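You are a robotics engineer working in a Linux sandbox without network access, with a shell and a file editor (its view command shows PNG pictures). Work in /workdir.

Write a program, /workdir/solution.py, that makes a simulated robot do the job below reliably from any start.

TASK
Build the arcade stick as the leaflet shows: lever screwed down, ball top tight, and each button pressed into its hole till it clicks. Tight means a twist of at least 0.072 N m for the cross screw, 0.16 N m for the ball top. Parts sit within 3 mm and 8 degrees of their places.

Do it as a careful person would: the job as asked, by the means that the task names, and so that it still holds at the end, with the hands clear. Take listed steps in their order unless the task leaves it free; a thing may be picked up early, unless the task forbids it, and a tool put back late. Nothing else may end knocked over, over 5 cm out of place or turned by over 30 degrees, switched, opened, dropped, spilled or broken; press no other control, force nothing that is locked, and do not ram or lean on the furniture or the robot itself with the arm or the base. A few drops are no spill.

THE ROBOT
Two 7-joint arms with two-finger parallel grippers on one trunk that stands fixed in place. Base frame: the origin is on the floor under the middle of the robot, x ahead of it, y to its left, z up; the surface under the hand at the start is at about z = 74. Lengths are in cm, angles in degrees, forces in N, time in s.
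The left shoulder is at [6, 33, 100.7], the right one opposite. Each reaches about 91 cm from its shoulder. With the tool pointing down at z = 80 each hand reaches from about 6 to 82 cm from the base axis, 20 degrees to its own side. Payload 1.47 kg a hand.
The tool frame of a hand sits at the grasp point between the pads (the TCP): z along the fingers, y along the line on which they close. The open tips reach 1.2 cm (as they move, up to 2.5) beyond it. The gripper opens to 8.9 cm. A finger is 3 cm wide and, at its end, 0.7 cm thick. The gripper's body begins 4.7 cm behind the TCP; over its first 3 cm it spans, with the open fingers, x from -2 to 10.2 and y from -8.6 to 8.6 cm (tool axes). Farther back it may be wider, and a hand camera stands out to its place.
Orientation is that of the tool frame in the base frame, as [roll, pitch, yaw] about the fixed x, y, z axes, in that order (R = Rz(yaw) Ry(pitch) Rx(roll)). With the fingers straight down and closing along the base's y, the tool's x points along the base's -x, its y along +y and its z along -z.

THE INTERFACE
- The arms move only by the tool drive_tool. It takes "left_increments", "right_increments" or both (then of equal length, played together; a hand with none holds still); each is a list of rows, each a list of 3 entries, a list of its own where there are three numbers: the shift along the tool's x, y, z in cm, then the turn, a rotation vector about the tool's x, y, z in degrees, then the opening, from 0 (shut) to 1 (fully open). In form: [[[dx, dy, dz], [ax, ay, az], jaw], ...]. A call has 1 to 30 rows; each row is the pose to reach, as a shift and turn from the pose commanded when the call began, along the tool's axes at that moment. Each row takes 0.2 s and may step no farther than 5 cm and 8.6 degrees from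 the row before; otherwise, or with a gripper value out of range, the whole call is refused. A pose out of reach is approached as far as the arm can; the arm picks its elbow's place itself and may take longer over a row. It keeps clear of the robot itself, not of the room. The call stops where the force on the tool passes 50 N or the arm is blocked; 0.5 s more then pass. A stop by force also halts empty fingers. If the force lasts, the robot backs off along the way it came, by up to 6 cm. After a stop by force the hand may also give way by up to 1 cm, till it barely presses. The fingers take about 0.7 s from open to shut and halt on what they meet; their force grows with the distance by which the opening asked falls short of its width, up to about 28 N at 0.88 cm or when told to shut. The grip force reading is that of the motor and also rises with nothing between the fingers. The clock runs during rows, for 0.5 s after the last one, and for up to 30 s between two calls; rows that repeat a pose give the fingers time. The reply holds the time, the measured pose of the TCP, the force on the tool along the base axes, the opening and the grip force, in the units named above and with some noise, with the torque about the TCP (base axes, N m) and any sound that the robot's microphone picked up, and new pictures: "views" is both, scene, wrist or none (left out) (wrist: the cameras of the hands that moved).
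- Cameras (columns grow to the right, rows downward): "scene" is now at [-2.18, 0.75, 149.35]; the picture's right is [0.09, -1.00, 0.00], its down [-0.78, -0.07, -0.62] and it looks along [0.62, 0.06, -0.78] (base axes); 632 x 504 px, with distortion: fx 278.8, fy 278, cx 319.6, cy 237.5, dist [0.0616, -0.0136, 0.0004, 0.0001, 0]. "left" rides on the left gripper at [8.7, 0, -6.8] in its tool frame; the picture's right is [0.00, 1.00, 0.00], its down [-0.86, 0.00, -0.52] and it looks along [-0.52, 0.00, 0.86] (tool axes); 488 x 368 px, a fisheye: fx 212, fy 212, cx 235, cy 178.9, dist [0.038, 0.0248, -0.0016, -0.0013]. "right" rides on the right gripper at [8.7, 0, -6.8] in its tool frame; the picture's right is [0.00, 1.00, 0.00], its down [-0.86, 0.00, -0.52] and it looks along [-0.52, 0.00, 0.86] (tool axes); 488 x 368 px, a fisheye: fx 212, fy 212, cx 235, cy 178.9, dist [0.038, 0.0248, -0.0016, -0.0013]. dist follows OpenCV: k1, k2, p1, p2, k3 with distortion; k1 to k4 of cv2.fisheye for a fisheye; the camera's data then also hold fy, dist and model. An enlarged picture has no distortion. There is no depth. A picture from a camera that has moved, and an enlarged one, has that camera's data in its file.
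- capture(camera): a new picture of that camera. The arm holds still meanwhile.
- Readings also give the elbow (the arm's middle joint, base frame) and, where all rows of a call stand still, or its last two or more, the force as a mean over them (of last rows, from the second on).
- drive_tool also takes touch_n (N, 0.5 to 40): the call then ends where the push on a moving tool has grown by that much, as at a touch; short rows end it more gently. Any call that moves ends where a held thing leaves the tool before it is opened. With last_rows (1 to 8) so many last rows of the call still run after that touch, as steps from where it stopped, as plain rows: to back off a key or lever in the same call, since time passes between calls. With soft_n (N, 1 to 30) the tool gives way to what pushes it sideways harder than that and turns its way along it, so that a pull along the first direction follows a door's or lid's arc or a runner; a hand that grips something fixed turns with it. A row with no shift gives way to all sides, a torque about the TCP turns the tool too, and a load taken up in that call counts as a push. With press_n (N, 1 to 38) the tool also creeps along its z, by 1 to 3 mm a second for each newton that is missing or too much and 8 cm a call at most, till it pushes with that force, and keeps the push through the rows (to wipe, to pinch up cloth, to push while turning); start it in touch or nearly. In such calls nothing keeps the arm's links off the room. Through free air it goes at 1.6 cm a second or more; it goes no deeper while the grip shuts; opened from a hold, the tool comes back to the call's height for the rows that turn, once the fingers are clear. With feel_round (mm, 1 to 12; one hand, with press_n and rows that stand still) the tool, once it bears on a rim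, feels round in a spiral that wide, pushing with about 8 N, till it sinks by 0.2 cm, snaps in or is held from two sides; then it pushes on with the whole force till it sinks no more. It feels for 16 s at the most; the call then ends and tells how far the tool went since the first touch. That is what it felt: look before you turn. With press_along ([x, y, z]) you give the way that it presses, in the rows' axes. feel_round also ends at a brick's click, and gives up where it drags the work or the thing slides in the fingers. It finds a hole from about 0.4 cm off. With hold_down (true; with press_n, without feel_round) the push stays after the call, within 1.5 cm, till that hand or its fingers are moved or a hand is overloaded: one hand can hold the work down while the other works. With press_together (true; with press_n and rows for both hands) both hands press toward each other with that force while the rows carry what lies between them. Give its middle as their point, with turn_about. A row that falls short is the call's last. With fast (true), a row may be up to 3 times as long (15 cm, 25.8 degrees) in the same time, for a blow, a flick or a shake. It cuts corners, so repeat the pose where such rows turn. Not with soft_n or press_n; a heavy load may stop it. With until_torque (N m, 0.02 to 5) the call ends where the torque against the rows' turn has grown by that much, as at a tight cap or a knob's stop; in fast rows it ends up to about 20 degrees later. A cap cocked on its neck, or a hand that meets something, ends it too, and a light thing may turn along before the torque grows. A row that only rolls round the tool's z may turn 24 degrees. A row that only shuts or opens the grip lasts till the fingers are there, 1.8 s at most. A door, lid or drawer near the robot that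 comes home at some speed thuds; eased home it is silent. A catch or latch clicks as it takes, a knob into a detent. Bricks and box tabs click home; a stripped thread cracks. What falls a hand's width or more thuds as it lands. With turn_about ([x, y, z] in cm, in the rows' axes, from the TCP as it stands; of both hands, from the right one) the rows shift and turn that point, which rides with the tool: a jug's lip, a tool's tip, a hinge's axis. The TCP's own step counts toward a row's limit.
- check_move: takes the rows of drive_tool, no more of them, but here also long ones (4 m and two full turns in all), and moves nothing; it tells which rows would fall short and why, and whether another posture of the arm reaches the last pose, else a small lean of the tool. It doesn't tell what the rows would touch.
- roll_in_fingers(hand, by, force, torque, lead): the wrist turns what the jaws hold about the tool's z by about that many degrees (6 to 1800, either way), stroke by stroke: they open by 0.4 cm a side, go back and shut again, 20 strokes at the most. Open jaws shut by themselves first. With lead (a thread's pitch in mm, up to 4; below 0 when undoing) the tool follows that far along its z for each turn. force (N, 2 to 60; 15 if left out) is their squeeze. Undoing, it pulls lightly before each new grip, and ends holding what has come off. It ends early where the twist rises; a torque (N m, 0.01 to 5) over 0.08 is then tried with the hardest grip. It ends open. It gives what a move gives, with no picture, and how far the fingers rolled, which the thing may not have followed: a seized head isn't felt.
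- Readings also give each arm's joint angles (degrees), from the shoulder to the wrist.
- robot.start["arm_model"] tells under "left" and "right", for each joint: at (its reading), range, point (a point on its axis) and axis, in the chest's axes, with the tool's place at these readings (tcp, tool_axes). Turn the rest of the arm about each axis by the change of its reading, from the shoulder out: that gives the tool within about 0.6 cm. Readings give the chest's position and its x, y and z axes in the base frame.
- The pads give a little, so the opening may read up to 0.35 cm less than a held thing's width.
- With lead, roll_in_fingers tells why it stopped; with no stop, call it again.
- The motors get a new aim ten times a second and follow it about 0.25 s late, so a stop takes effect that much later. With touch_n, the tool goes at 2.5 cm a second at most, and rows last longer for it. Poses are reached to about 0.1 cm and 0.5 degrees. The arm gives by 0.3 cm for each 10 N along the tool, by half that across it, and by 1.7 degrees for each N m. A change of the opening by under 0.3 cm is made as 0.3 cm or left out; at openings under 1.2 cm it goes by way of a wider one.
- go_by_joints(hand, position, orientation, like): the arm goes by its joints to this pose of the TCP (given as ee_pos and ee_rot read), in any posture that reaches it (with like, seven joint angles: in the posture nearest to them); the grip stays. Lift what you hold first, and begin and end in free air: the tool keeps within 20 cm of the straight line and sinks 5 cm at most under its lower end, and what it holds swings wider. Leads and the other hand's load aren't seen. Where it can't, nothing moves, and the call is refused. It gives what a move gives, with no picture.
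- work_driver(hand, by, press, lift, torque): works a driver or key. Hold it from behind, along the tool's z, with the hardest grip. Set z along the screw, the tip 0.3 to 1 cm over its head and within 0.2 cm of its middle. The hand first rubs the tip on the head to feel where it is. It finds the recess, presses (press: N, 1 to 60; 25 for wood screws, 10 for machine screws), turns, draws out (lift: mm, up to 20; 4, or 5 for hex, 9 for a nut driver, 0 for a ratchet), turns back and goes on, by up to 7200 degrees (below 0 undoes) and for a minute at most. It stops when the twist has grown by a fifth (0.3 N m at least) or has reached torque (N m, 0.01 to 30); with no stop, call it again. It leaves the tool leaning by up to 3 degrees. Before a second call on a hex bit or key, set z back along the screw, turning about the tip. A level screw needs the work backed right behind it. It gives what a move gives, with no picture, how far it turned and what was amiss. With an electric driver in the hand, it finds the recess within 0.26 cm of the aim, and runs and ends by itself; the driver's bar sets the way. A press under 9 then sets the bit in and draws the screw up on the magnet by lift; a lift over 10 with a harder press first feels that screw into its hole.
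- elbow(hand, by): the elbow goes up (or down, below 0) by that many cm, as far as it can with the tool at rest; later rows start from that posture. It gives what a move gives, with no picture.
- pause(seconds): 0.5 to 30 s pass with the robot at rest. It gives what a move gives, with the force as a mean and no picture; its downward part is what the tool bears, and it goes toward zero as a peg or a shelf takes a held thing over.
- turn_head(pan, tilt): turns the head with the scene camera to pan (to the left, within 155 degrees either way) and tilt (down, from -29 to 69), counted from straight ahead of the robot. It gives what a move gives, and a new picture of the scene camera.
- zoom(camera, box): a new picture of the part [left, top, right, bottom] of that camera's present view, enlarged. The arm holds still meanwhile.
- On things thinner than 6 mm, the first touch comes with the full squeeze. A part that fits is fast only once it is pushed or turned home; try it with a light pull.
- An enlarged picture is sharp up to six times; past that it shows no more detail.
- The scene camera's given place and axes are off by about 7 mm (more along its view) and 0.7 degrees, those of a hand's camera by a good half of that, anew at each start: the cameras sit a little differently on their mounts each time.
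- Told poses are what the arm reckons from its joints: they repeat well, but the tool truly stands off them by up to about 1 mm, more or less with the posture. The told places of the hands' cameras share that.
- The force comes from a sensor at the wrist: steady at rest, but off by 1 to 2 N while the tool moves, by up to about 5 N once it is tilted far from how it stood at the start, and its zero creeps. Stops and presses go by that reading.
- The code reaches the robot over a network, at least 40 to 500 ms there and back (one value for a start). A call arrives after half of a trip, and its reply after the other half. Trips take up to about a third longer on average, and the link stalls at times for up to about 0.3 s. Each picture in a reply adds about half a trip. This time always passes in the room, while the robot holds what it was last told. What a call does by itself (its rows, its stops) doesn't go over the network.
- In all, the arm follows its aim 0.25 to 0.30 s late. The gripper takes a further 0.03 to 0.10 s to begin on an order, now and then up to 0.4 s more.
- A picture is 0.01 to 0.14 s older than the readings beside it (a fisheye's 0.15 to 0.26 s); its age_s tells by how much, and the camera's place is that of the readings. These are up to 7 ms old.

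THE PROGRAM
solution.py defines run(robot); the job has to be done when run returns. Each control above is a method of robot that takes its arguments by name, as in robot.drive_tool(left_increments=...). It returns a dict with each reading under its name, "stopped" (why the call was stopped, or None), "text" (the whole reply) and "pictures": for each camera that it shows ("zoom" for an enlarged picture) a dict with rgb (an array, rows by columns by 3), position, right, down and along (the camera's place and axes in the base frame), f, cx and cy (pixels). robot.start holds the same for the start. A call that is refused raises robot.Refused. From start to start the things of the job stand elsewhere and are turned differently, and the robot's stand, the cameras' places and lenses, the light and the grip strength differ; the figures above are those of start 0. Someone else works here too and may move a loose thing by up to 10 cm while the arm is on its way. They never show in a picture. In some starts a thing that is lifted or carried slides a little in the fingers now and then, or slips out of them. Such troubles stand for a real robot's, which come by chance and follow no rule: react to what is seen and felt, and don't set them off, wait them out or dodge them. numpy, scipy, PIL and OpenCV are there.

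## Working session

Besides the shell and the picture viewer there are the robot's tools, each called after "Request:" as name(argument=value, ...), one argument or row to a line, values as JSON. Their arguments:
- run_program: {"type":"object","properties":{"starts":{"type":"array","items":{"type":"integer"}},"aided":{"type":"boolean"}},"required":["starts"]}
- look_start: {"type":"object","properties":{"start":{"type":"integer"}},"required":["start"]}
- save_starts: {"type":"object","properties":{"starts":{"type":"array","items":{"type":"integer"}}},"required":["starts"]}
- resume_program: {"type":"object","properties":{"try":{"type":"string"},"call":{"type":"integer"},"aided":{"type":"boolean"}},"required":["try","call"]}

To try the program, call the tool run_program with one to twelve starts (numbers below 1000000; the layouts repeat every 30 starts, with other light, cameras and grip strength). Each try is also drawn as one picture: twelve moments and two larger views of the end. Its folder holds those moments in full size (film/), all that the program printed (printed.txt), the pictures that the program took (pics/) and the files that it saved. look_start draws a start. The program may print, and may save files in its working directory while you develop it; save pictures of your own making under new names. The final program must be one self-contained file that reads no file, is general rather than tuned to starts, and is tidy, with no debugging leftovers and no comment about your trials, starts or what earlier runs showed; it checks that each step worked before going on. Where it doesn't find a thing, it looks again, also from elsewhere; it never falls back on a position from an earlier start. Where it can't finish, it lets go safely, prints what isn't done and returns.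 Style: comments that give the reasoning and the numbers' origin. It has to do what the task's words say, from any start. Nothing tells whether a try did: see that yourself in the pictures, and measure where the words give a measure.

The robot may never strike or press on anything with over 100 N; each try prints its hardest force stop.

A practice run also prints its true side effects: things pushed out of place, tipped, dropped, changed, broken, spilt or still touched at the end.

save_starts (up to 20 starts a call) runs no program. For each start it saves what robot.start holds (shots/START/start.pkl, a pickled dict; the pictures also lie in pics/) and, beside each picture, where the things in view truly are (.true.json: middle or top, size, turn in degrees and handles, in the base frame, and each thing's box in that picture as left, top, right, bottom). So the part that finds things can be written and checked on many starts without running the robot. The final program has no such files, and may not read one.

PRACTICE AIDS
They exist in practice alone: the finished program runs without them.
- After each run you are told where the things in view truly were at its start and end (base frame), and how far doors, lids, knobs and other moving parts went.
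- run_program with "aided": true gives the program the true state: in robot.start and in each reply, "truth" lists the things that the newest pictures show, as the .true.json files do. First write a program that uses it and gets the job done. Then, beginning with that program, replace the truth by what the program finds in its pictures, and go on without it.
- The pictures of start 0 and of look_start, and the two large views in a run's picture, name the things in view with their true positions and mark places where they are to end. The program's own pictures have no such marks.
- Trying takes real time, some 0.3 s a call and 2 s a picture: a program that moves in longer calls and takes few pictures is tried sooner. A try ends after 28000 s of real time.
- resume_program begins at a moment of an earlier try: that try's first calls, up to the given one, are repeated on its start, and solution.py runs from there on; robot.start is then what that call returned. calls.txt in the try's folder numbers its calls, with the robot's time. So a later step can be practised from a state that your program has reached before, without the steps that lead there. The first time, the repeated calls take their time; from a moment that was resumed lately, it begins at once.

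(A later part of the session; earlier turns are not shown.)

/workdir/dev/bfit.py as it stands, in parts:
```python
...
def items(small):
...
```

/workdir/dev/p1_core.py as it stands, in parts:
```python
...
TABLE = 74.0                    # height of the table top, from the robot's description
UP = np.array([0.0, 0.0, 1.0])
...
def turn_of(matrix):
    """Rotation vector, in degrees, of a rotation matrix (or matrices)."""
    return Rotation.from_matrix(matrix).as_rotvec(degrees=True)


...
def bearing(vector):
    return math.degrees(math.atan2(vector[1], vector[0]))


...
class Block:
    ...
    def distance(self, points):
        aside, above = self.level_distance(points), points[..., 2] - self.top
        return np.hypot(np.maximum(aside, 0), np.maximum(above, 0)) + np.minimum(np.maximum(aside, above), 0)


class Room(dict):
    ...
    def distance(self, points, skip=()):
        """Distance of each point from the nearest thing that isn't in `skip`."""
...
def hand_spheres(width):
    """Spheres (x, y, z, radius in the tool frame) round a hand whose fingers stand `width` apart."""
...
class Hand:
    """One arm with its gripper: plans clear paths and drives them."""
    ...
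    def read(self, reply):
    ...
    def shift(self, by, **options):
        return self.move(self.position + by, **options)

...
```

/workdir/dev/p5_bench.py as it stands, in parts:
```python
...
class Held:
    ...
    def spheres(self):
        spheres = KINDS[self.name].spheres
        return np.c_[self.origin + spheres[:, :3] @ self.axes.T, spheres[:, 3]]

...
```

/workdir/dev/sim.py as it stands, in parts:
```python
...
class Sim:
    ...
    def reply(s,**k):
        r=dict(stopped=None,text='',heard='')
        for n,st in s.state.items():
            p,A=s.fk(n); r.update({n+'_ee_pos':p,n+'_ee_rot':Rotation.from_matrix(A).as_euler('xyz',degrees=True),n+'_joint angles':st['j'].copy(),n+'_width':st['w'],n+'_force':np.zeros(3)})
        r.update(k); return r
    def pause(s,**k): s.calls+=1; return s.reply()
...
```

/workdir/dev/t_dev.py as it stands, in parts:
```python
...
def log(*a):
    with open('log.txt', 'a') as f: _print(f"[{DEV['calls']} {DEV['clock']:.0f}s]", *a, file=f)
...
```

```bash
cd /workdir && ls runs/054_start250 runs/054_start250/pics | head -40; cat runs/054_start250/*.true.json 2>/dev/null | head -5; cat dev/p5_bench.py
```

```text
runs/054_start250:
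calls.txt
film
film.png
log.txt
m001_sight_driver.jpg
m002_inspect_red.jpg
m003_inspect_ball.jpg
m004_inspect_firstscrew.jpg
m005_inspect_firstscrew.jpg
m006_inspect_secondscrew.jpg
m007_inspect_secondscrew.jpg
m008_sight_lever.jpg
m009_held_lever.jpg
m010_sight_case.jpg
m011_seat_lever.jpg
m012_sight_firstscrew.jpg
m013_sight_case.jpg
m014_held_firstscrew.jpg
m015_held_firstscrew.jpg
m016_sight_case.jpg
m017_seat_firstscrew.jpg
m018_sight_secondscrew.jpg
m019_sight_driver.jpg
m020_inspect_red.jpg
m021_inspect_ball.jpg
m022_inspect_secondscrew.jpg
m023_inspect_secondscrew.jpg
m024_inspect_secondscrew.jpg
m025_sight_secondscrew.jpg
m026_sight_driver.jpg
m027_inspect_red.jpg
m028_inspect_ball.jpg
m029_inspect_secondscrew.jpg
m030_inspect_secondscrew.jpg
m031_inspect_secondscrew.jpg
m032_sight_secondscrew.jpg
m033_sight_driver.jpg
m034_inspect_red.jpg
m035_inspect_ball.jpg


# ---------------------------------------------------------------- what lies where

# Where each part's frame ends up, in the case's frame.
SEATS = {'lever': SQUARE_HOLE - 3.0 * UP, 'washer': SQUARE_HOLE + 0.9 * UP, 'ball': SQUARE_HOLE + 5.1 * UP,
         **{name: hole + 0.25 * UP for name, hole in zip(SCREWS, SCREW_HOLES)},
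         **{name: hole - FLANGE_BOTTOM * UP for name, (hole, _) in BUTTON_HOLES.items()}}
# How far above that it may be seen once it has dropped in. Loose screws stand 0.5 high.
PLAY = {'lever': 0.25, 'washer': 0.3, 'ball': 0.3, **dict.fromkeys(SCREWS, 0.9), **dict.fromkeys(BUTTON_HOLES, 0.5)}
# A screw that has not dropped in leans in its hole: its tilts, each with how far its head then stands out.
LEANING = ((23, 0.45), (31, 0.75), (39, 1.05), (55, 1.2), (73, 1.35))

# Where the hands' cameras go to look the table over (y is mirrored for the right one). The second
# set sees into what the tall things hide from the first; it is added when something has gone amiss.
FIRST_SCAN = ((42, 42), (68, 42), (68, 14), (42, 14))
SECOND_SCAN = ((36, 28), (54, 54), (77, 32), (71, 3), (55, 26))
SCAN_HEIGHT = 114

LEAST_SCORE = 0.14      # of a sighting in a wide view; the grey button on the grey table gets about 0.2
LEAST_SHARE = 0.35      # of an outline in a close view; an outline in the wrong place gets under 0.3


def least_share(name):
    """The buttons and the ball have clear outlines, but are so alike that each half fits the others."""
    return 0.55 if name in BUTTON_HOLES or name == 'ball' else LEAST_SHARE


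class Held:
    """A part in a hand: its pose in the tool frame, the Grip that it was taken by, and the tilt at which it lay."""

    def __init__(self, name, grip, origin, axes, tilt):
        self.name, self.grip, self.origin, self.axes, self.tilt = name, grip, origin, axes, tilt
        self.as_taken = origin, axes

    def spheres(self):
        spheres = KINDS[self.name].spheres
        return np.c_[self.origin + spheres[:, :3] @ self.axes.T, spheres[:, 3]]

    def pose(self, hand):
        return hand.to_base(self.origin), hand.axes @ self.axes

    def tool_poses(self, origins, axes):
        """The poses of the tool that bring the part to these poses."""
        tools = axes @ self.axes.T
        return origins - tools @ self.origin, tools


class Bench:
    """What is known of the things on the table, and the looking that keeps it up to date."""

    def __init__(self, robot):
        self.robot, self.room, self.poses = robot, Room(), {}
        self.placed = []        # the parts that sit in the case, and so move with it
        self.missed = []        # (name, place) of sightings that a close look did not bear out
        self.partings = []      # (name, place) of each part as it left a hand, the latest first
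        self.gripped = []       # the pose of the tool at each try to take something
        self.green_side = None  # where the green end of the driver's bar pointed when it stood in its block
        self.surveys = 0
        self.hands = self.left, self.right = [Hand(robot, name, self.room, self.partings) for name in ('left', 'right')]
        for hand, partner in (self.hands, self.hands[::-1]):
            hand.camera, hand.partner = Camera(robot, hand.name, hand), partner
        self.head = Camera(robot, 'scene')

    def put(self, name, origin, axes):
        self.poses[name], self.room[name] = (origin, axes), KINDS[name].blocks(origin, axes)
        for part in self.placed if name == 'case' else ():
            self.put(part, *self.seat(part))

    def forget(self, name):
        self.poses.pop(name, None)
        self.room.pop(name, None)

    def pose(self, name):
        if name not in self.poses:
            raise Failed(f'the {name} is nowhere to be seen')
        return self.poses[name]

    def middle(self, name):
        origin, axes = self.pose(name)
        return origin + axes @ KINDS[name].middle

    def seat(self, name):
        origin, axes = self.pose('case')
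        return origin + axes @ SEATS[name], axes

    def floor(self, place):
        """The point on which a thing would lie at this place: on the table, the case, the rack or the lever's plate."""
        under = [self.room[name][0] for name in ('case', 'rack', 'block', 'lever') if name in self.room]
        return at_height(place, max([TABLE] + [block.top for block in under if block.level_distance(place) < 0]))

    def nearer_hand(self, point):
        return self.left if point[1] > 0 else self.right

    # ---- close looks

    def in_sight(self, eyes, name):
        """Which of these camera places have a free line of sight to a thing."""
        point = self.middle(name) + 0.5 * UP
        line = point + np.linspace(0.05, 1, 24)[:, None, None] * (eyes - point)
        return self.room.distance(line, skip=[name]).min(0) > 0.3

    def peer(self, hand, name, away_from=None, heights=(7, 11, 16, 22), leans=(25, 10, 40, 55),
             facings=(0, -40, 40, -80, 80, -120, 120)):
        """Takes a hand's camera to a close, free view of a thing, if asked a different one than before."""
        point = self.middle(name)
        outward = bearing(point - hand.arm.shoulder)
        options = [(height, tool_axes(outward + facing, lean)) for height in heights for lean in leans for facing in facings]
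        tools = np.array([tool for _, tool in options])
        positions = point + np.outer([height for height, _ in options], UP) - 2 * tools[:, :, 2]
        eyes, hand.opening = hand.camera.eyes(positions, tools), hand.opening if hand.held else FULL_OPEN
        good = (hand.rate(positions, tools, hand.opening) > 2) & self.in_sight(eyes, name)
        if away_from is not None:
            good &= np.linalg.norm((eyes - away_from)[:, :2], axis=1) > 6
        return any(hand.travel(positions[k], tools[k]) for k in np.flatnonzero(good)[:4])

    def sight(self, hand, name, span=1.0, focus=None):
        """Measures a thing, or its part round `focus`, from where the hand is. It may lie up to `span` off."""
        kind, (origin, axes) = KINDS[name], self.pose(name)
        solid = case_solid(self.placed) if name == 'case' else kind.solid
        view = hand.camera.look(self.middle(name) if focus is None else focus, min(kind.size, 8) + span + 0.6)
        view.floor = self.floor(origin)[2] - 0.1 if name in BUTTON_HOLES else 0
        turnable = kind.period or name in BUTTON_HOLES and kind.nearest_rest(axes) == 85
        turns = np.arange(-4 - 2 * span, 5 + 2 * span) * 2 if turnable else (0,)
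        grain = float(np.clip(kind.size / 25, 0.04, 0.12))
        _, origin, axes = search(view, solid, [(origin, turn(a * UP) @ axes) for a in turns], span, grain)
        origin, axes, share = settle([view], solid, origin, axes, np.diag([0.15, 0.15, 0.05]),
                                     [2 * UP] if turnable else [], (2.5 * grain, 1.2 * grain, 0.6 * grain))
        if share < least_share(name):
            self.missed.append((name, self.middle(name)))
            raise Failed(f'the {name} is not where it was')
        self.put(name, origin, axes)
        return view

    def circle_ball(self):
        """Looks for the ball's hole from low down, on three sides. False if it can't be told how the ball lies."""
        hand, looks = self.nearer_hand(self.middle('ball')), []
        for side in (-120, 0, 120):
            if self.peer(hand, 'ball', heights=(4, 7), leans=(-35, -20, 0), facings=side + np.array([0, -20, 20])):
                looks.append((self.sight(hand, 'ball', span=2), self.middle('ball')))
        if looks:
            self.put('ball', self.middle('ball'), ball_axes(looks))
        return len(looks) == 3 or tilt_of(self.pose('ball')[1]) > 0

    def sight_held(self, hand):
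        """Measures how a part sits in the fingers; it may have slid down, or turned between the pads."""
        held, kind = hand.held, KINDS[hand.held.name]
        origin, axes = held.pose(hand)
        along, across, down = hand.axes.T

        def look(point, radius):
            view = hand.camera.look(origin + axes @ point, radius)
            view.load = NOTHING
            return view

        def swung(tilts):
            return [(origin + (axes - turned) @ held.grip.point, turned) for turned in turn(np.outer(tilts, across)) @ axes]

        if held.name == 'driver':
            # The cross on its top tells how far it has slid, and then the bit how it leans.
            views, grain = [look(17.5 * UP, 8), look(UP, 2.4)], 0.05
            origin = driver_by_cross(views[0], origin, axes, across)
            _, origin, axes = search(views[1], driver_solid(DRIVER_CHIN, DRIVER_BIT), swung(np.arange(-4, 4.01, 0.1)),
                                     0.24, 0.03, np.array([across, UP]))
            solid, turns = driver_solid(DRIVER_CROSS, DRIVER_SIDES, DRIVER_CHIN, DRIVER_BIT), [across, 0.5 * along]
        else:
            views, grain = [look(kind.centre, kind.size + 0.7)], float(np.clip(kind.size / 40, 0.025, 0.08))
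            solid, turns = kind.solid, [] if held.name == 'ball' else [3 * across, 0.7 * along]
            _, origin, axes = search(views[0], solid, swung(range(-21, 22, 3) if turns else [0]), 16 * grain, grain,
                                     np.array([across / 8, UP]))
        origin, axes, share = settle(views, solid, origin, axes, [0.12 * along, 0.05 * across, 0.08 * down], turns,
                                     (2.5 * grain, 1.5 * grain, grain), held.grip.point)
        if share < LEAST_SHARE:
            raise Failed(f'the {held.name} does not sit in the fingers as it should')
        held.origin, held.axes = hand.to_tool(origin), hand.axes.T @ axes

    def seen_seated(self, hand, name):
        """Whether a part is seen in its seat, from where the hand is."""
        kind, (seat, axes), play = KINDS[name], self.seat(name), PLAY[name]
        view = hand.camera.look(seat + kind.middle + play / 2 * UP, kind.size + play / 2 + 0.6)
        view.floor = seat[2] if name in SCREWS else CASE_TOP - 0.1
        grain = float(np.clip(kind.size / 40, 0.025, 0.08))
        _, origin, _ = search(view, kind.solid, [(seat + play / 2 * UP, axes)], play / 2 + 0.15, grain,
                              np.array([hand.axes[:, 1] / 5, UP]))
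        origin, _, share = settle([view], kind.solid, origin, axes, np.diag([0.05, 0.05, 0.15]), [], (2 * grain, grain))
        least = 0.55 if name in SCREWS else least_share(name)       # a screw that leans in its hole still gets 0.4
        return share > least and level_gap(origin, seat) < 0.3 and origin[2] - seat[2] < play

    def confirm(self, hand, name, looked_at=True):
        """Checks that a part sits in its seat, if need be from a second side. If so it now belongs to the case."""
        self.put(name, *self.seat(name))
        seated = looked_at and self.seen_seated(hand, name)
        if not seated and self.peer(hand, name, hand.camera.eyes(hand.position, hand.axes), leans=(0, 10, 25, 40)):
            with contextlib.suppress(Failed):       # the last hole to be filled leaves little to see of the case
                self.sight(hand, 'case', focus=self.seat('lever')[0] + 8 * self.pose('case')[1][:, 0] + 3 * UP)
            seated = self.seen_seated(hand, name)
        if seated:
            self.placed.append(name)
        else:
            self.forget(name)
        return seated

    def likely_poses(self, name, place):
        """The ways in which a part may lie at a place. A button may also stand, or be cocked, in a hole there."""
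        kind, floor = KINDS[name], self.floor(place)
        poses = [kind.resting(floor, yaw, tilt) for tilt in ((0,) if name == 'ball' else kind.rests)
                 for yaw in (range(0, 360, 6) if tilt % 180 or name == 'lever' else (0,))]
        if name == 'ball' and level_gap(place, self.seat(name)[0]) < 1.5:
            return [(self.seat(name)[0] + height * UP, np.eye(3)) for height in (0, 0.3, 0.6, 0.9)]
        if name == 'washer':
            poses.append((at_height(place, WASHER_TOP), np.eye(3)))
        for other in BUTTON_HOLES if name in BUTTON_HOLES else ():
            mouth = at_height(self.seat(other)[0], CASE_TOP)
            if other not in self.placed and level_gap(mouth, place) < 2.5:
                poses += [(mouth - depth * axes[:, 2], axes) for depth in (0.4, 1.0, 1.7, 2.3)
                          for axes in [np.eye(3)] + [tipped(yaw, 12) for yaw in range(0, 360, 45)]]
        return poses

    def two_views(self, name, origin, axes, span):
        """Close views of a part that lies within `span` of this pose: from two sides, if those can be had."""
        kind, hand, views = KINDS[name], self.nearer_hand(origin), []
        self.put(name, origin, axes)
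        while len(views) < 2 and self.peer(hand, name, views[0].eye if views else None):
            views.append(hand.camera.look(origin + axes @ kind.centre, kind.size + span))
        self.forget(name)
        return views

    def inspect_screw_hole(self, name):
        """Looks for a screw that leans in its hole with only its tip in. Returns whether it is there."""
        hole, axes = self.seat(name)
        views = self.two_views(name, hole + UP, axes, 1.0)
        if len(views) < 2:      # from one side alone, a lean toward the camera looks like one away from it
            return False
        for view in views:
            view.floor = hole[2]
        poses = [(hole + out * axes[:, 2], axes) for tilt, out in LEANING for axes in (tipped(yaw, tilt) for yaw in range(0, 360, 10))]
        matches = max(zip(*(trials(view, SCREW, poses, 0.2, 0.03) for view in views)),
                      key=lambda matches: sum(score for score, _, _ in matches))
        fits = [settle([view], SCREW, origin, axes, 0.06 * np.eye(3), 4 * LEVEL, (0.06, 0.03))
                for view, (_, origin, axes) in zip(views, matches)]
        if min(share for _, _, share in fits) > 0.5:        # the empty hole gets about 0.4
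            self.put(name, *fits[-1][:2])
        return name in self.poses

    def inspect(self, name, place, span=1.2):
        """Looks closely for a part within `span` of a place, however it may lie. Returns whether it is there."""
        self.forget(name)
        kind, poses, floor = KINDS[name], self.likely_poses(name, place), self.floor(place)[2]
        views = self.two_views(name, *poses[0], span)
        if not views:
            return False
        for view in views:
            view.floor = floor - 0.1

        def best(options):      # at a wrong height, the views disagree about the place
            option = max(options, key=lambda matches: np.mean([score for score, _, _ in matches])
                         - 0.15 * min(level_gap(matches[0][1], matches[-1][1]), 1))
            return max(option, key=lambda match: match[0])

        def fitted(origin, axes):
            cocked = name in BUTTON_HOLES and origin[2] < floor - 0.2
            turns = 5 * LEVEL if cocked else [3 * UP] if kind.period or kind.nearest_rest(axes) == 85 else []
            origin, axes, _ = settle(views, kind.solid, origin, axes, np.diag([0.2, 0.2, 0.3 if cocked else 0.05]),
                                     turns, (0.3, 0.15, 0.08), kind.middle)
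            # Each posture of the arm has its own small error, so each view is judged by itself.
            shares = [settle([view], kind.solid, search(view, kind.solid, [(origin, axes)], 0.3, 0.05)[1], axes,
                             0.08 * np.eye(3), [], (0.12, 0.06))[2] for view in views]
            return min(shares), origin, axes

        if name in SCREWS:
            score, origin, axes = best(zip(*(screw_matches(view, poses) for view in views)))
            origin, axes, _ = settle(views, SCREW, origin, axes, np.diag([0.08, 0.08, 0.04]), [3 * UP], (0.1, 0.06, 0.03))
            there = score > 0.76        # a screw matches by 0.9, the edges of other things by 0.7 at most
            if not there and floor > TABLE:
                # Up on the case, holes and edges draw any rough match to themselves, so each direction is fitted.
                options = zip(*(trials(view, SCREW, poses, span, 0.08) for view in views))
                share, origin, axes = max((fitted(*best([option])[1:]) for option in options), key=lambda fit: fit[0])
                there = share > 0.55
        else:
            # A rough match can't tell one end of a button from the other, so each way of lying is fitted.
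            ways = [[pose for pose in poses if kind.nearest_rest(pose[1]) == tilt] for tilt in kind.rests]
            share, origin, axes = max((fitted(*best(zip(*(trials(view, kind.solid, way, span, 0.08) for view in views)))[1:])
                                       for way in ways if way), key=lambda fit: fit[0])
            there = share > least_share(name)
        # It must not be a neighbour that was taken for it.
        if there and self.room.distance(origin + axes @ kind.middle + 0.1 * UP, skip=['case', 'rack', 'lever']) > 0.1:
            self.put(name, origin, axes)
        return name in self.poses

    # ---- looking the whole table over

    def scan(self, places):
        """Wide views from above, by hand."""
        views = {hand: [] for hand in self.hands}
        for hand in self.hands:
            hand.opening = hand.opening if hand.held else FULL_OPEN
            for x, y in places:
                eye = np.array([x, y * hand.arm.side, SCAN_HEIGHT])
                tool = tool_axes(bearing(eye - hand.arm.shoulder), 15)
                if hand.travel(eye - tool @ hand.camera.mount[0], tool):
                    views[hand].append(hand.camera.look(at_height(eye, TABLE), 20))
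        return views

    def find(self, name, views, skip=()):
        """Takes the best sighting of a thing. Each time that a close look missed it there halves a place's score."""
        found = [(score / 2 ** sum(name == other and level_gap(origin, place) < 1.5 for other, place in self.missed), origin, axes)
                 for score, origin, axes in sightings(views, KINDS[name], self.room.blocks(skip)) if score > LEAST_SCORE]
        if found:
            self.put(name, *max(found, key=lambda item: item[0])[1:])

    def survey(self):
        """Finds anew all that is neither in the case nor in a hand."""
        if not self.surveys:
            # Till the tall things are found, all is taken to be as high as the driver, and the leaflet behind.
            self.room['unknown'] = [Block((50, 0), 97, 60, 160), Block((100, 0), 101, 40, 160)]
        for hand in self.hands:
            hand.rest()
        overviews = [self.head.look(np.array(point), radius)
                     for point, radius in (((60.0, 30, 85), 38), ((60.0, -30, 85), 38), ((88.0, 3, 86), 45))]
        by_hand = self.scan(FIRST_SCAN + SECOND_SCAN if self.surveys else FIRST_SCAN)
        views = sum(by_hand.values(), [])
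        in_hand = [hand.held.name for hand in self.hands if hand.held]
        # The red button and the ball are alike in colour and size, and what is lost may have fallen over.
        doubtful = ['red', 'ball'] + [name for name in KINDS if self.surveys and name not in self.poses]
        doubtful += [name for name, _ in self.missed] + [name for name, (_, axes) in self.poses.items() if tilt_of(axes) > 30]
        for name in KINDS:
            if name not in self.placed:
                self.forget(name)
        self.room.pop('unknown', None)
        self.find('case', views, skip=self.placed)
        if not self.surveys:        # the hands' cameras may still be off by 1.5 cm at that distance
            self.room['leaflet'] = [LeafletBlock(*find_leaflet(overviews[2], views), 1.5)]
        if 'driver' not in in_hand:
            self.find('driver', overviews[:2], skip=list(self.room))
            # The head camera may be 3 cm off.
            self.room['driver'] = [Block(self.middle('driver'), DRIVER_TIP + DRIVER_LENGTH, radius=6)]
        for hand in self.hands:
            if not hand.camera.error.any():
                self.put('case', *calibrate(hand, *self.pose('case'), by_hand[hand]))
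        if not self.surveys:
            self.room['leaflet'] = [LeafletBlock(*find_leaflet(overviews[2], views), 0.4)]
        self.surveys += 1
        if 'driver' not in in_hand:
            self.find_driver(views)
        self.find_parts(views, in_hand, doubtful)
        if self.surveys == 1 and any(name not in self.poses for name in KINDS):
            self.find_parts(views + sum(self.scan(SECOND_SCAN).values(), []), in_hand, doubtful)

    def find_driver(self, views):
        """Measures the driver from close by. Its top is square, so the block and the bar have to tell how it is turned."""
        hand = self.nearer_hand(self.middle('driver'))
        if not self.peer(hand, 'driver'):
            raise Failed('the driver cannot be looked at')
        self.sight(hand, 'driver', span=4)
        origin, axes = self.pose('driver')
        views = [view for view in views if view.shows(view.project(origin))]

        def block_score(turned):
            return sum(search(view, KINDS['block'].solid, [(at_height(origin, TABLE), turned)], 0.5, 0.1)[0] for view in views)

        def bar_score(turned):      # if no red end shows, it is taken the way that suits the arm
            reds = [view.colours(view.project(origin + DRIVER_RED_END @ turned.T)[None], tints(view))[..., 1] > 0.6 for view in views]
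            return np.sum(reds), turned[:, 1] @ (origin - hand.arm.shoulder)

        axes = max((axes, turn(90 * UP) @ axes), key=block_score)
        axes = max((axes, turn(180 * UP) @ axes), key=bar_score)
        self.put('driver', origin, axes)
        self.put('block', at_height(origin, TABLE), axes)
        self.green_side = axes[:, 1]

    def find_parts(self, views, in_hand, doubtful):
        missing = [name for name in KINDS if name not in (*self.poses, *in_hand)]
        # Large things come first, since each thing that is found is ruled out for the rest.
        for name in missing:
            if name not in SCREWS:
                self.find(name, views, skip=['rack'] if name == 'washer' else [])
        if 'rack' in self.poses and 'washer' in self.poses and 'washer' not in self.placed:
            origin, axes = self.poses['rack']
            if (self.middle('washer') - origin) @ axes[:, 0] > 0:
                self.put('rack', origin, turn(180 * UP) @ axes)
        if 'ball' in missing:
            self.forget('ball')     # it may have taken the red button's place
        for name in missing:
            if KINDS[name].rests and (name in doubtful or name not in self.poses):
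                self.hunt(name, views)

    def hunt(self, name, views):
        """Looks closely at the places where a part may be, the likeliest first, till it is found."""
        self.forget(name)
        kind, seat = KINDS[name], self.seat(name)[0]
        # The two screws can't be told apart, so either may lie where the other was lost.
        left_at = [place for other, place in self.partings if KINDS[other].solid is kind.solid
                   and not (other in self.placed and level_gap(place, self.seat(other)[0]) < 1)]
        if name != 'ball' and any(level_gap(place, seat) < 2.5 for place in left_at):
            if self.confirm(self.nearer_hand(seat), name, looked_at=False):
                return
            if name in SCREWS and (self.inspect_screw_hole(name) or self.inspect(name, seat, 3.0)):
                return
        others = self.room.blocks(['rack'] if name == 'washer' else [])
        upright = [] if name in SCREWS else [origin for score, origin, _ in sightings(views, kind, others) if score > LEAST_SCORE]
        on_case = [place for place in specks(views, kind, self.room.blocks(['case']), CASE_TOP, left_at)
                   if self.floor(place)[2] > TABLE] if self.surveys > 1 else []
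        on_table, tried = specks(views, kind, others, TABLE, left_at), []
        for places, most, span in ((upright, 2, 1.2), (on_table, 5, 1.2), (left_at, 2, 3.0), (on_case, 4, 1.5)):
            last = len(tried) + most
            for place in places:
                if len(tried) < last and (places is left_at or all(level_gap(place, other) > 1.3 for other in tried)):
                    tried.append(place)
                    if self.inspect(name, place, span):
                        return
```

View /workdir/runs/054_start250/m018_sight_secondscrew.jpg

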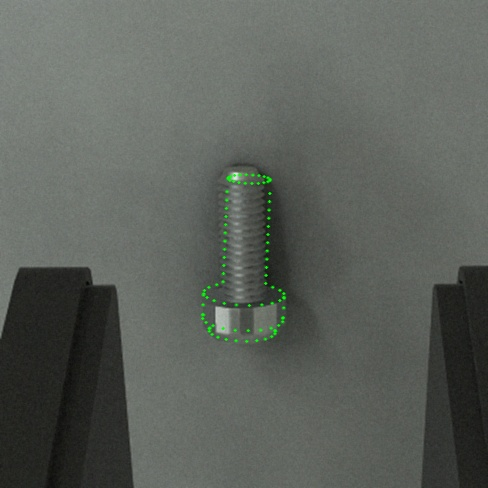

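View /workdir/runs/054_start250/film.png

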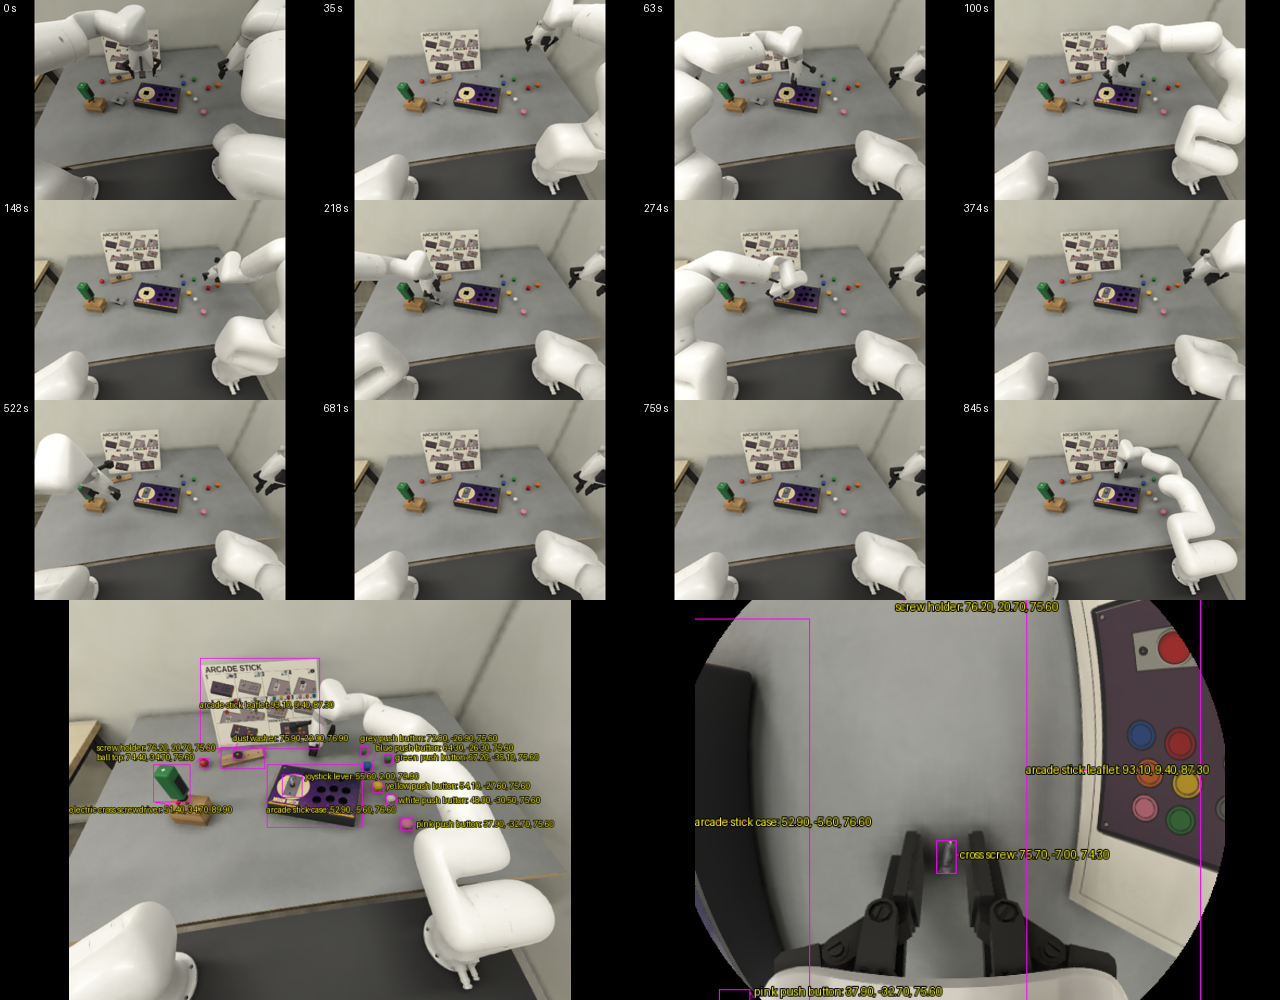

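```bash
cd /workdir && sed -n 215,222p runs/054_start250/calls.txt | cut -c1-600; ls runs/054_start250 | grep -v jpg; cat dev/lib.py | head -80; cat dev/dev.sh
```

```text
215 319.8 s drive_tool
216 320.8 s pause
217 320.9 s zoom
218 322.6 s drive_tool
219 325.2 s drive_tool
220 327.4 s drive_tool
221 327.5 s check_move
222 333.7 s drive_tool
calls.txt
film
film.png
log.txt
pics
printed.txt
s00.pkl
s01.pkl
s02.pkl
s03.pkl
s04.pkl
solution.py
v001_sight_driver.pkl
v002_inspect_red.pkl
v003_inspect_ball.pkl
v004_inspect_firstscrew.pkl
v005_inspect_firstscrew.pkl
v006_inspect_secondscrew.pkl
v007_inspect_secondscrew.pkl
v008_sight_lever.pkl
v009_held_lever.pkl
v010_sight_case.pkl
v011_seat_lever.pkl
v012_sight_firstscrew.pkl
v013_sight_case.pkl
v014_held_firstscrew.pkl
v015_held_firstscrew.pkl
v016_sight_case.pkl
v017_seat_firstscrew.pkl
v018_sight_secondscrew.pkl
v019_sight_driver.pkl
v020_inspect_red.pkl
v021_inspect_ball.pkl
v022_inspect_secondscrew.pkl
v023_inspect_secondscrew.pkl
v024_inspect_secondscrew.pkl
v025_sight_secondscrew.pkl
v026_sight_driver.pkl
v027_inspect_red.pkl
v028_inspect_ball.pkl
v029_inspect_secondscrew.pkl
v030_inspect_secondscrew.pkl
v031_inspect_secondscrew.pkl
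v032_sight_secondscrew.pkl
v033_sight_driver.pkl
v034_inspect_red.pkl
v035_inspect_ball.pkl
v036_inspect_secondscrew.pkl
v037_inspect_secondscrew.pkl
v038_sight_secondscrew.pkl
import pickle, sys, glob, os
_src=''.join(open('/workdir/dev/'+f).read() for f in sorted(os.listdir('/workdir/dev')) if f[0]=='p' and f[1].isdigit() and f.endswith('.py'))
exec(compile(_src,'parts','exec'))
from mont import mont
np.set_printoptions(precision=3,suppress=True,linewidth=170)
def draw(view,outline,seen=None,im=None,col=(0,255,0)):
    im=np.ascontiguousarray(view.rgb.astype(np.uint8)[:,:,::-1]) if im is None else im
    u=view.project(outline[:,0] if outline.ndim==3 else outline)
    for k,p in enumerate(u):
        if np.abs(p).max()<5000 and (seen is None or seen[k]): cv2.circle(im,tuple(np.round(p*16).astype(int)),12,col,-1,cv2.LINE_AA,4)
    return im
def loadview(f):
    d,*rest=pickle.load(open(f,'rb')); return (mkview(d),*rest)
def mkview(d):
    v=View.__new__(View); v.floor=0; v.__dict__.update(d); v.rgb=v.rgb.astype(np.float32); v.load=d.get('load',NOTHING); return v
def bgr(v): return np.ascontiguousarray(np.clip(v.rgb,0,255).astype(np.uint8)[:,:,::-1])
def grid(ims,cols,h,out):
    ims=[cv2.resize(i,(round(i.shape[1]*h/i.shape[0]),h),interpolation=cv2.INTER_AREA) for i in ims]
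    w=max(i.shape[1] for i in ims); rows=-(-len(ims)//cols); o=np.zeros((rows*h,cols*w,3),np.uint8)
    for k,i in enumerate(ims): o[k//cols*h:k//cols*h+h,k%cols*w:k%cols*w+i.shape[1]]=i
    cv2.imwrite(out,o)
#!/bin/bash
# dev.sh [run_dir step [stop]] -> solution.py with instrumentation; prints the call to resume from
cd /workdir/dev; cat p?_*.py t_dev.py > /workdir/solution.py
if [ -n "$1" ]; then python3 - "$@" <<'P'
import sys,pickle,base64,glob
d=glob.glob(f'/workdir/runs/{sys.argv[1]}*')[0]; k=int(sys.argv[2]); b=open(f'{d}/s{k:02d}.pkl','rb').read()
open('/workdir/solution.py','a').write(f"import base64\nRESUME=({k},pickle.loads(base64.b64decode({base64.b64encode(b)!r})))\nSTOP_AT={sys.argv[3] if len(sys.argv)>3 else 99}\n")
print(d,'call',pickle.loads(b)['calls'])
P
fi
[ -f extra.py ] && cat extra.py >> /workdir/solution.py
python3 undef.py /workdir/solution.py; echo built
```

```bash
cd /workdir/dev && cat t_dev.py | head -150
```

```text
# ================= dev instrumentation (never in the final file)
import sys, pickle, time, traceback, os, functools
np.set_printoptions(precision=2, suppress=True, linewidth=170)
TRUTH = {}; DEV = dict(n=0, calls=0, bench=None, clock=0, last=None, t0=time.time())
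TN = {'case':'arcade stick case','block':'tool block','rack':'screw holder','washer':'dust washer','lever':'joystick lever','ball':'ball top','driver':'electric cross screwdriver',**{n:n+' push button' for n in BUTTON_HOLES}}
TC = {'case':(0.15,0,-2.6),'block':(0,0,3.5),'rack':(0,0,1.65),'washer':(0,0,-.1),'lever':(0,0,3.7),'ball':(0,0,0),'driver':(0,0,15.3),**{n:(0,0,1.57) for n in BUTTON_HOLES},**{n:(0,0,-.48) for n in SCREWS}}
def note(reply):
    t = reply.get('truth') or []
    t = t['things'] if isinstance(t, dict) else t
    for x in t:
        if x['name'] != 'cross screw': TRUTH[x['name']] = x
    if t: TRUTH['screws'] = [x for x in t if x['name'] == 'cross screw'] or TRUTH.get('screws', [])
    DEV['clock'] = reply.get('clock', DEV['clock'])
    return reply
def err(name, o, A):
    c = o + A @ TC[name]
    x = min(TRUTH.get('screws', []), key=lambda s: np.linalg.norm(c - s['centre']), default=None) if name in SCREWS else TRUTH.get(TN[name])
    if not x: return f'at {c}'
    s = f"err {c - x['centre']} tilt {math.degrees(math.acos(min(1, A[2,2]))):.1f}/{x.get('tilt')}"
    if name == 'driver' and 'electric cross screwdriver shaft' in TRUTH and level_gap(TRUTH['electric cross screwdriver shaft']['pivot'], x['centre']) < 2: s += f" tip {o - TRUTH['electric cross screwdriver shaft']['pivot']}"
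    if KINDS[name].period and name not in SCREWS: s += f" yaw {wrap(bearing(A[:,0]) - x['yaw'], KINDS[name].period):.1f}"
    return s
_print = print
def log(*a):
    with open('log.txt', 'a') as f: _print(f"[{DEV['calls']} {DEV['clock']:.0f}s]", *a, file=f)
def print(*a):
    log(*a); text = ' '.join(map(str, a)); _print(text[:90] if 'Traceback' not in text else text[-500:])
    if text.startswith('Setback'):
        if sys.exc_info()[0] not in (None, Failed): log(traceback.format_exc())
        DEV['setbacks'] = DEV.get('setbacks', 0) + 1
        if DEV['setbacks'] >= MOST_SETBACKS: raise SystemExit
MOST_SETBACKS = 4
class Spy:
    def __init__(self, robot): self._r = robot; self.start = robot.start; self.Refused = robot.Refused
    def __getattr__(self, k):
        f = getattr(self._r, k)
        def g(**kw):
            try: r = note(f(**kw))
            except self.Refused as e: log('REFUSED', k, e, kw if k == 'go_by_joints' else '', [h.joints for h in DEV['bench'].hands]); raise
            DEV['calls'] += 1
            st = r.get('stopped')
            if 'out of reach' in r['text'] or 'fall short' in r['text']: log(' short', k, [l for l in r['text'].split('\n') if 'out of reach' in l or 'fall short' in l][0][-150:])
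            if k == 'go_by_joints' and min(h.position[0] for h in DEV['bench'].hands if h.name == kw['hand']) > 31: log(' joints from afar', kw['hand'])
            if k in ('work_driver', 'roll_in_fingers'): log(k, '|', st, '|', r.get('heard'), r.get('turned'), '|', [l for l in r['text'].split('\n') if not l.startswith(('clock','left_','right_','chest','head','heard','stopped','turned'))])
            elif 'feel_round' in kw: log('  feel', [l for l in r['text'].split('\n') if 'first touch' in l], str(st)[28:70])
            elif r.get('heard') or (st and 'as much as was asked' not in st): log('!!', k, st, r.get('heard'))
            return r
        return g
_settle = settle
def settle(views, solid, origin, axes, *a, **k):
    r = _settle(views, solid, origin, axes, *a, **k); DEV['last'] = (views, solid, r, origin); return r
def mark(tag):
    views, solid, (o, A, q), o0 = DEV['last']
    for v in views[:2]:
        im = np.ascontiguousarray(v.rgb.astype(np.uint8)[:, :, ::-1]); out, seen, _ = solid.outline(o, A, v, True)
        for p in v.project(out[seen, 0]):
            if np.abs(p).max() < 5000: cv2.circle(im, tuple(np.round(p * 16).astype(int)), 14, (0, 255, 0), -1, cv2.LINE_AA, 4)
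        DEV['n'] += 1; name = f"{DEV['n']:03d}_{tag.replace(' ', '')}"
        cv2.imwrite(f'm{name}.jpg', im)
        d = dict(v.__dict__); d['rgb'] = d['rgb'].astype(np.uint8)
        pickle.dump((d, o, A, o0, dict(TRUTH)), open(f'v{name}.pkl', 'wb'))
    return f"#{DEV['n']} q {q:.2f}"
def after(owner, fname, fn):
    f = getattr(owner, fname) if owner else globals()[fname]
    @functools.wraps(f)
    def g(*a, **k):
        r = None
        try:
            r = f(*a, **k); return r
        finally:
            try: fn(r, *a, **k)
            except Exception as e: print('log error', fname, repr(e))
    setattr(owner, fname, g) if owner else globals().__setitem__(fname, g)
after(Bench, 'sight', lambda r, b, h, n, *a, **k: log(' sight', h.name[0], n, mark('sight_' + n), err(n, *DEV['last'][2][:2])))
after(Bench, 'sight_held', lambda r, b, h: log(' held', h.held.name, mark('held_' + h.held.name), 'hold', h.held.origin + h.held.axes @ h.held.grip.point, 'z', h.held.axes[:, 2], err(h.held.name, *DEV['last'][2][:2])))
after(Bench, 'seen_seated', lambda r, b, h, n: log(' seat', n, r, 'h', round(DEV['last'][2][0][2] - b.seat(n)[0][2], 2), mark('seat_' + n), err(n, *DEV['last'][2][:2])))
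after(Bench, 'inspect', lambda r, b, n, p, *a, **k: log(' inspect', n, p, r, mark('inspect_' + n), err(n, *DEV['last'][2][:2])))
after(Bench, 'circle_ball', lambda r, b: log(' circle', r, err('ball', *b.poses['ball']), round(bearing(b.poses['ball'][1][:, 2]))))
def _surveyed(r, b):
    bad = []
    for n in KINDS:
        x = TRUTH.get(TN.get(n))
        if n not in b.poses: bad.append(n + ' MISSING')
        elif x and level_gap(b.poses[n][0], x['centre']) > .7: bad.append(n + ' ' + err(n, *b.poses[n]))
    log(' survey', bad)
after(Bench, 'survey', _surveyed)
after(None, 'close_on', lambda r, b, n, g, h, lean, k: log(' grip', n, h.name[0], 'lean', lean, 'reach', round(level_gap(h.position, h.arm.shoulder)), 'w', h.width, 'at', h.position))
after(None, 'plan_slide', lambda r, b: log(' slide', r))
after(None, 'set_down', lambda r, b, h, t: log(' set down', h.position))
after(Hand, 'lower', lambda r, h, p, A, **k: (r or h.held) and log('  lower', 'touch' if r else 'free', 'off', h.position - p, 'F', h.force))
def _rested(r, h):
    if not r:
        log(' REST FAILED', h.name, h.joints, h.position)
        pickle.dump((h.name, h.joints, h.position, h.axes, h.width, h.opening, {k: [b.__dict__ for b in v] for k, v in h.room.items()}), open(f"rest{DEV['calls']}.pkl", 'wb'))
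after(Hand, 'rest', _rested)
after(Hand, 'travel', lambda r, h, p, A, s=0: r and abs(h.joints[4] - h.arm.upright_postures(p[None], A[None])[0][0][4]) > 90 and log(' flipped', h.name, h.joints, h.arm.polar(p, A).round()))
_persist = persist
def persist(bench, step, *a):
    DEV['bench'] = bench
    log('STEP', step.__name__, *a, f"(real {time.time() - DEV['t0']:.0f})")
    state = dict(poses=bench.poses, room={k: [b.__dict__ for b in v] for k, v in bench.room.items() if k == 'leaflet'}, placed=bench.placed, surveys=bench.surveys, green=bench.green_side, calls=DEV['calls'],
                 hands=[(h.opening, h.camera.error, h.camera.mount, h.held and (h.held.name, h.held.origin, h.held.axes)) for h in bench.hands],
                 start={k: v for k, v in bench.robot.start.items() if k in ('arm_model', 'chest position')},
                 lens={k: {a: (b if a != 'rgb' else np.zeros(b.shape[:2] + (0,))) for a, b in p.items()} for k, p in bench.robot.start['pictures'].items()})
    DEV['step'] = DEV.get('step', -1) + 1
    pickle.dump(state, open(f"s{DEV['step']:02d}.pkl", 'wb'))
    if DEV['step'] < RESUME[0]: return
    if DEV['step'] >= STOP_AT: raise SystemExit
    return _persist(bench, step, *a)
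RESUME = (0, None); STOP_AT = 99
_run = run; _init = Bench.__init__
def _revive(self, robot):
    st = RESUME[1]
    if st:
        now = robot.pause(seconds=.5); robot.start = {**now, **st['start'], 'pictures': st['lens']}; DEV['calls'] = st['calls'] + 1
    _init(self, robot)
    if st:
        self.placed, self.surveys, self.green_side = st['placed'], st['surveys'], st.get('green', np.array([1., 0, 0]))
        for n, p in st['poses'].items(): self.put(n, *p)
        d = st['room']['leaflet'][0]; A = turn(bearing(d['axes'][:, 0]) * UP)
        self.room['leaflet'] = [LeafletBlock(at_height(d['centre'] - 10 * A[:, 1], TABLE), A, 0.4)]
        for h, (op, e, m, held) in zip(self.hands, st['hands']):
            h.opening, h.camera.error, h.camera.mount = op, e, m
            h.held = held and Held(held[0], FITTING_GRIPS[held[0]], *held[1:], 0)
Bench.__init__ = _revive
def run(robot):
    note(robot.start)
    try: _run(Spy(robot))
    except SystemExit: pass
    except Exception: print(traceback.format_exc())
    log('END', f"real {time.time() - DEV['t0']:.0f}")
```

```bash
cd /workdir/dev && cat > extra.py <<'E'
_lower = Hand.lower
def lower(self, position, axes, slowly, touch_n):
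    r = _lower(self, position, axes, slowly, touch_n)
    log('DBG target', position, 'axes err', turn_of(self.axes @ axes.T), 'facing', bearing(axes[:,0]), 'z', axes[:,2], self.axes[:,2], self.axes[:,1], self.joints)
    log(self.reply['text'])
    centres, radii = self.arm.spheres(self.joints, hand_spheres(self.width))
    for n, bl in self.room.items():
        d = np.min([b.distance(centres[0]) for b in bl], 0) - radii
        if d.min() < 4: log('   near', n, d.min(), d.argmin(), centres[0][d.argmin()])
    log('   table', (centres[0,:,2]-TABLE-radii).min())
    for k in range(4):
        self.shift(-0.1*UP); self.read(self.robot.pause(seconds=0.6))
        log('  push', self.position, self.force, self.reply[self.name+'_wrist_torque'], turn_of(self.axes @ axes.T))
    for cam in ('right','scene'):
        cv2.imwrite(f'dbg_{cam}.png', self.robot.capture(camera=cam)['pictures'][cam]['rgb'][:,:,::-1])
    raise SystemExit
Hand.lower = lower
E
./dev.sh 054_start250 4 5
```

```text
/workdir/runs/054_start250 call 210
built
```

Request:
resume_program(
  try="054_start250",
  call=210,
  aided=true,
)

```text
start 250: the program ran to its end; ended at 332 s after 20 calls; force stops 0; side effects: none; picture: runs/055_start250/film.png
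truly, at the start (base frame, cm): arcade stick case middle [52.9, -5.6, 76.6], turned -109.0 degrees; joystick lever middle [53.6, 21.2, 77.7], turned 152.0 degrees; dust washer middle [75.9, 22.0, 76.9], turned -78.0 degrees; ball top middle [74.4, 34.7, 75.6], turned 37.0 degrees; pink push button middle [37.9, -32.7, 75.6], turned -60.0 degrees; white push button middle [48.0, -30.5, 75.6], turned 48.0 degrees; green push button middle [67.2, -35.1, 75.6], turned -30.0 degrees; blue push button middle [64.3, -26.3, 75.6], turned 92.0 degrees; red push button middle [57.1, -42.9, 75.6], turned 107.0 degrees; grey push button middle [72.8, -26.9, 75.6], turned -121.0 degrees; orange push button middle [58.9, -50.6, 75.6], turned -6.0 degrees; yellow push button middle [54.1, -27.6, 75.6], turned 17.0 degrees; electric cross screwdriver middle [51.4, 34.7, 89.9], turned -105.0 degrees; way bar (green end pushed in: it drives in; red: o middle [50.9, 34.8, 84.8], slid to 0.5 (shut -0.5, open 0.5); electric cross screwdriver shaft middle [51.4, 34.7, 79.5], turned to -0.0 degrees (shut 0.0, open 360.0); tool block middle [51.5, 34.7, 77.5], turned -105.0 degrees
truly, at the end (base frame, cm): arcade stick case middle [52.9, -5.6, 76.6], turned -109.0 degrees; joystick lever middle [55.6, 2.0, 79.9], turned 70.0 degrees; dust washer middle [75.9, 22.0, 76.9], turned -78.0 degrees; cross screw middle [75.7, -7.0, 74.3], turned 12.0 degrees; ball top middle [74.4, 34.7, 75.6], turned 37.0 degrees; pink push button middle [37.9, -32.7, 75.6], turned -60.0 degrees; white push button middle [48.0, -30.5, 75.6], turned 48.0 degrees; green push button middle [67.2, -35.1, 75.6], turned -30.0 degrees; blue push button middle [64.3, -26.3, 75.6], turned 92.0 degrees; red push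 button middle [57.1, -42.9, 75.6], turned 107.0 degrees; grey push button middle [72.8, -26.9, 75.6], turned -121.0 degrees; orange push button middle [58.9, -50.6, 75.6], turned -6.0 degrees; yellow push button middle [54.1, -27.6, 75.6], turned 17.0 degrees; arcade stick leaflet middle [93.1, 9.4, 87.3], turned -91.0 degrees; screw holder middle [76.2, 20.7, 75.6], turned -78.0 degrees; electric cross screwdriver middle [51.4, 34.7, 89.9], turned -105.0 degrees
truly, parts that move: way bar (green end pushed in: it drives in; red: o slides from -5 (shut) to 5 (open) mm: 5 at the start, 5 to 5 on the way, 5 at the end; electric cross screwdriver shaft turns from 0 (shut) to 360 (open) degrees: -0 at the start, -0 to -0 on the way, -0 at the end
log error lower TypeError('<lambda>() takes 4 positional arguments but 6 were given')
```

```bash
cd /workdir && cat runs/055_start250/log.txt | cut -c1-300
```

```text
[211 305s] STEP survey (real 270)
[211 305s] STEP bring_case_within_reach (real 270)
[211 305s] STEP set_lever_in lever (real 270)
[211 305s] STEP set_screw_in first screw (real 270)
[211 305s] STEP set_screw_in second screw (real 270)
[218 321s]  sight r second screw #1 q 0.54 err [ 0.06 -0.01  0.04] tilt 80.0/80
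[220 324s] log error lower TypeError('<lambda>() takes 4 positional arguments but 6 were given')
[220 324s] DBG target [75.73 -7.08 76.61] axes err [-0.04  0.43  0.15] facing 67.95381180857005 z [ 0.1   0.24 -0.97] [ 0.09  0.24 -0.97] [ 0.93 -0.37 -0.01] [  9.   66.4  17.6  51.2  -5.   54.7 -50.5]
[220 324s] clock: 324.3
left_ee_pos: [28.07, 46.76, 107.94]
left_ee_rot: [180.0, 0.0, 31.9]
left_force: [-0.5, 0.0, 0.1]
left_wrist_torque: [0.0, -0.09, 0.01]
left_width: 8.87
left_finger_force: 0.1
left_joint angles: [-32.8, -42.7, 0.5, 134.2, 0.4, 88.5, -0.5]
left_elbow: [-7.49, 24.31, 125.8]
right_ee_pos: [75.75, -7.07, 77.12]
right_ee_rot: [-179.6, -14.8, 68.0]
right_force: [0.2, 0.3, 0.9]
right_wrist_torque: [-0.05, 0.09, 0.01]
right_width: 2.39
right_finger_force: 0.2
right_joint angles: [9.0, 66.4, 17.6, 51.2, -5.0, 54.7, -50.5]
right_elbow: [34.3, -26.9, 107.8]
right joints allow a turn about the tool's z of: [240.0, -130.0]
chest position: [-0.0, 0.01, 100.7]
chest axes: [[1.0, 0.0, 0.0], [0.0, 1.0, 0.0], [0.0, 0.0, 1.0]]
head pan, tilt: [-7.5, 51.7]
stopped in row 10 (right hand): the force on the tool changed by as much as was asked; the commanded pose now lies on the row's line, as far along as the tool got
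[220 324s]    near second screw 0.6188369823800971 41 [76.94 -8.17 74.73]
[220 324s]    table 0.3569390831944804
[222 326s]   push [75.77 -7.07 77.12] [0.5 0.3 2.7] [-0.05, 0.05, 0.01] [0.02 0.31 0.12]
[224 328s]   push [75.79 -7.07 77.11] [-0.4  0.   3.9] [-0.09, 0.04, -0.01] [-0.02  0.22  0.1 ]
[226 330s]   push [75.77 -7.07 77.11] [0.1 0.1 4.8] [-0.1, 0.02, 0.01] [-0.06  0.13  0.17]
[228 332s]   push [75.82 -7.1  77.1 ] [0.3 0.  5.4] [-0.11, 0.03, 0.0] [0.   0.   0.05]
[230 332s]  grip second screw r lean 15 reach 74 w 2.39 at [75.82 -7.1  77.1 ]
[230 332s] END real 295
```

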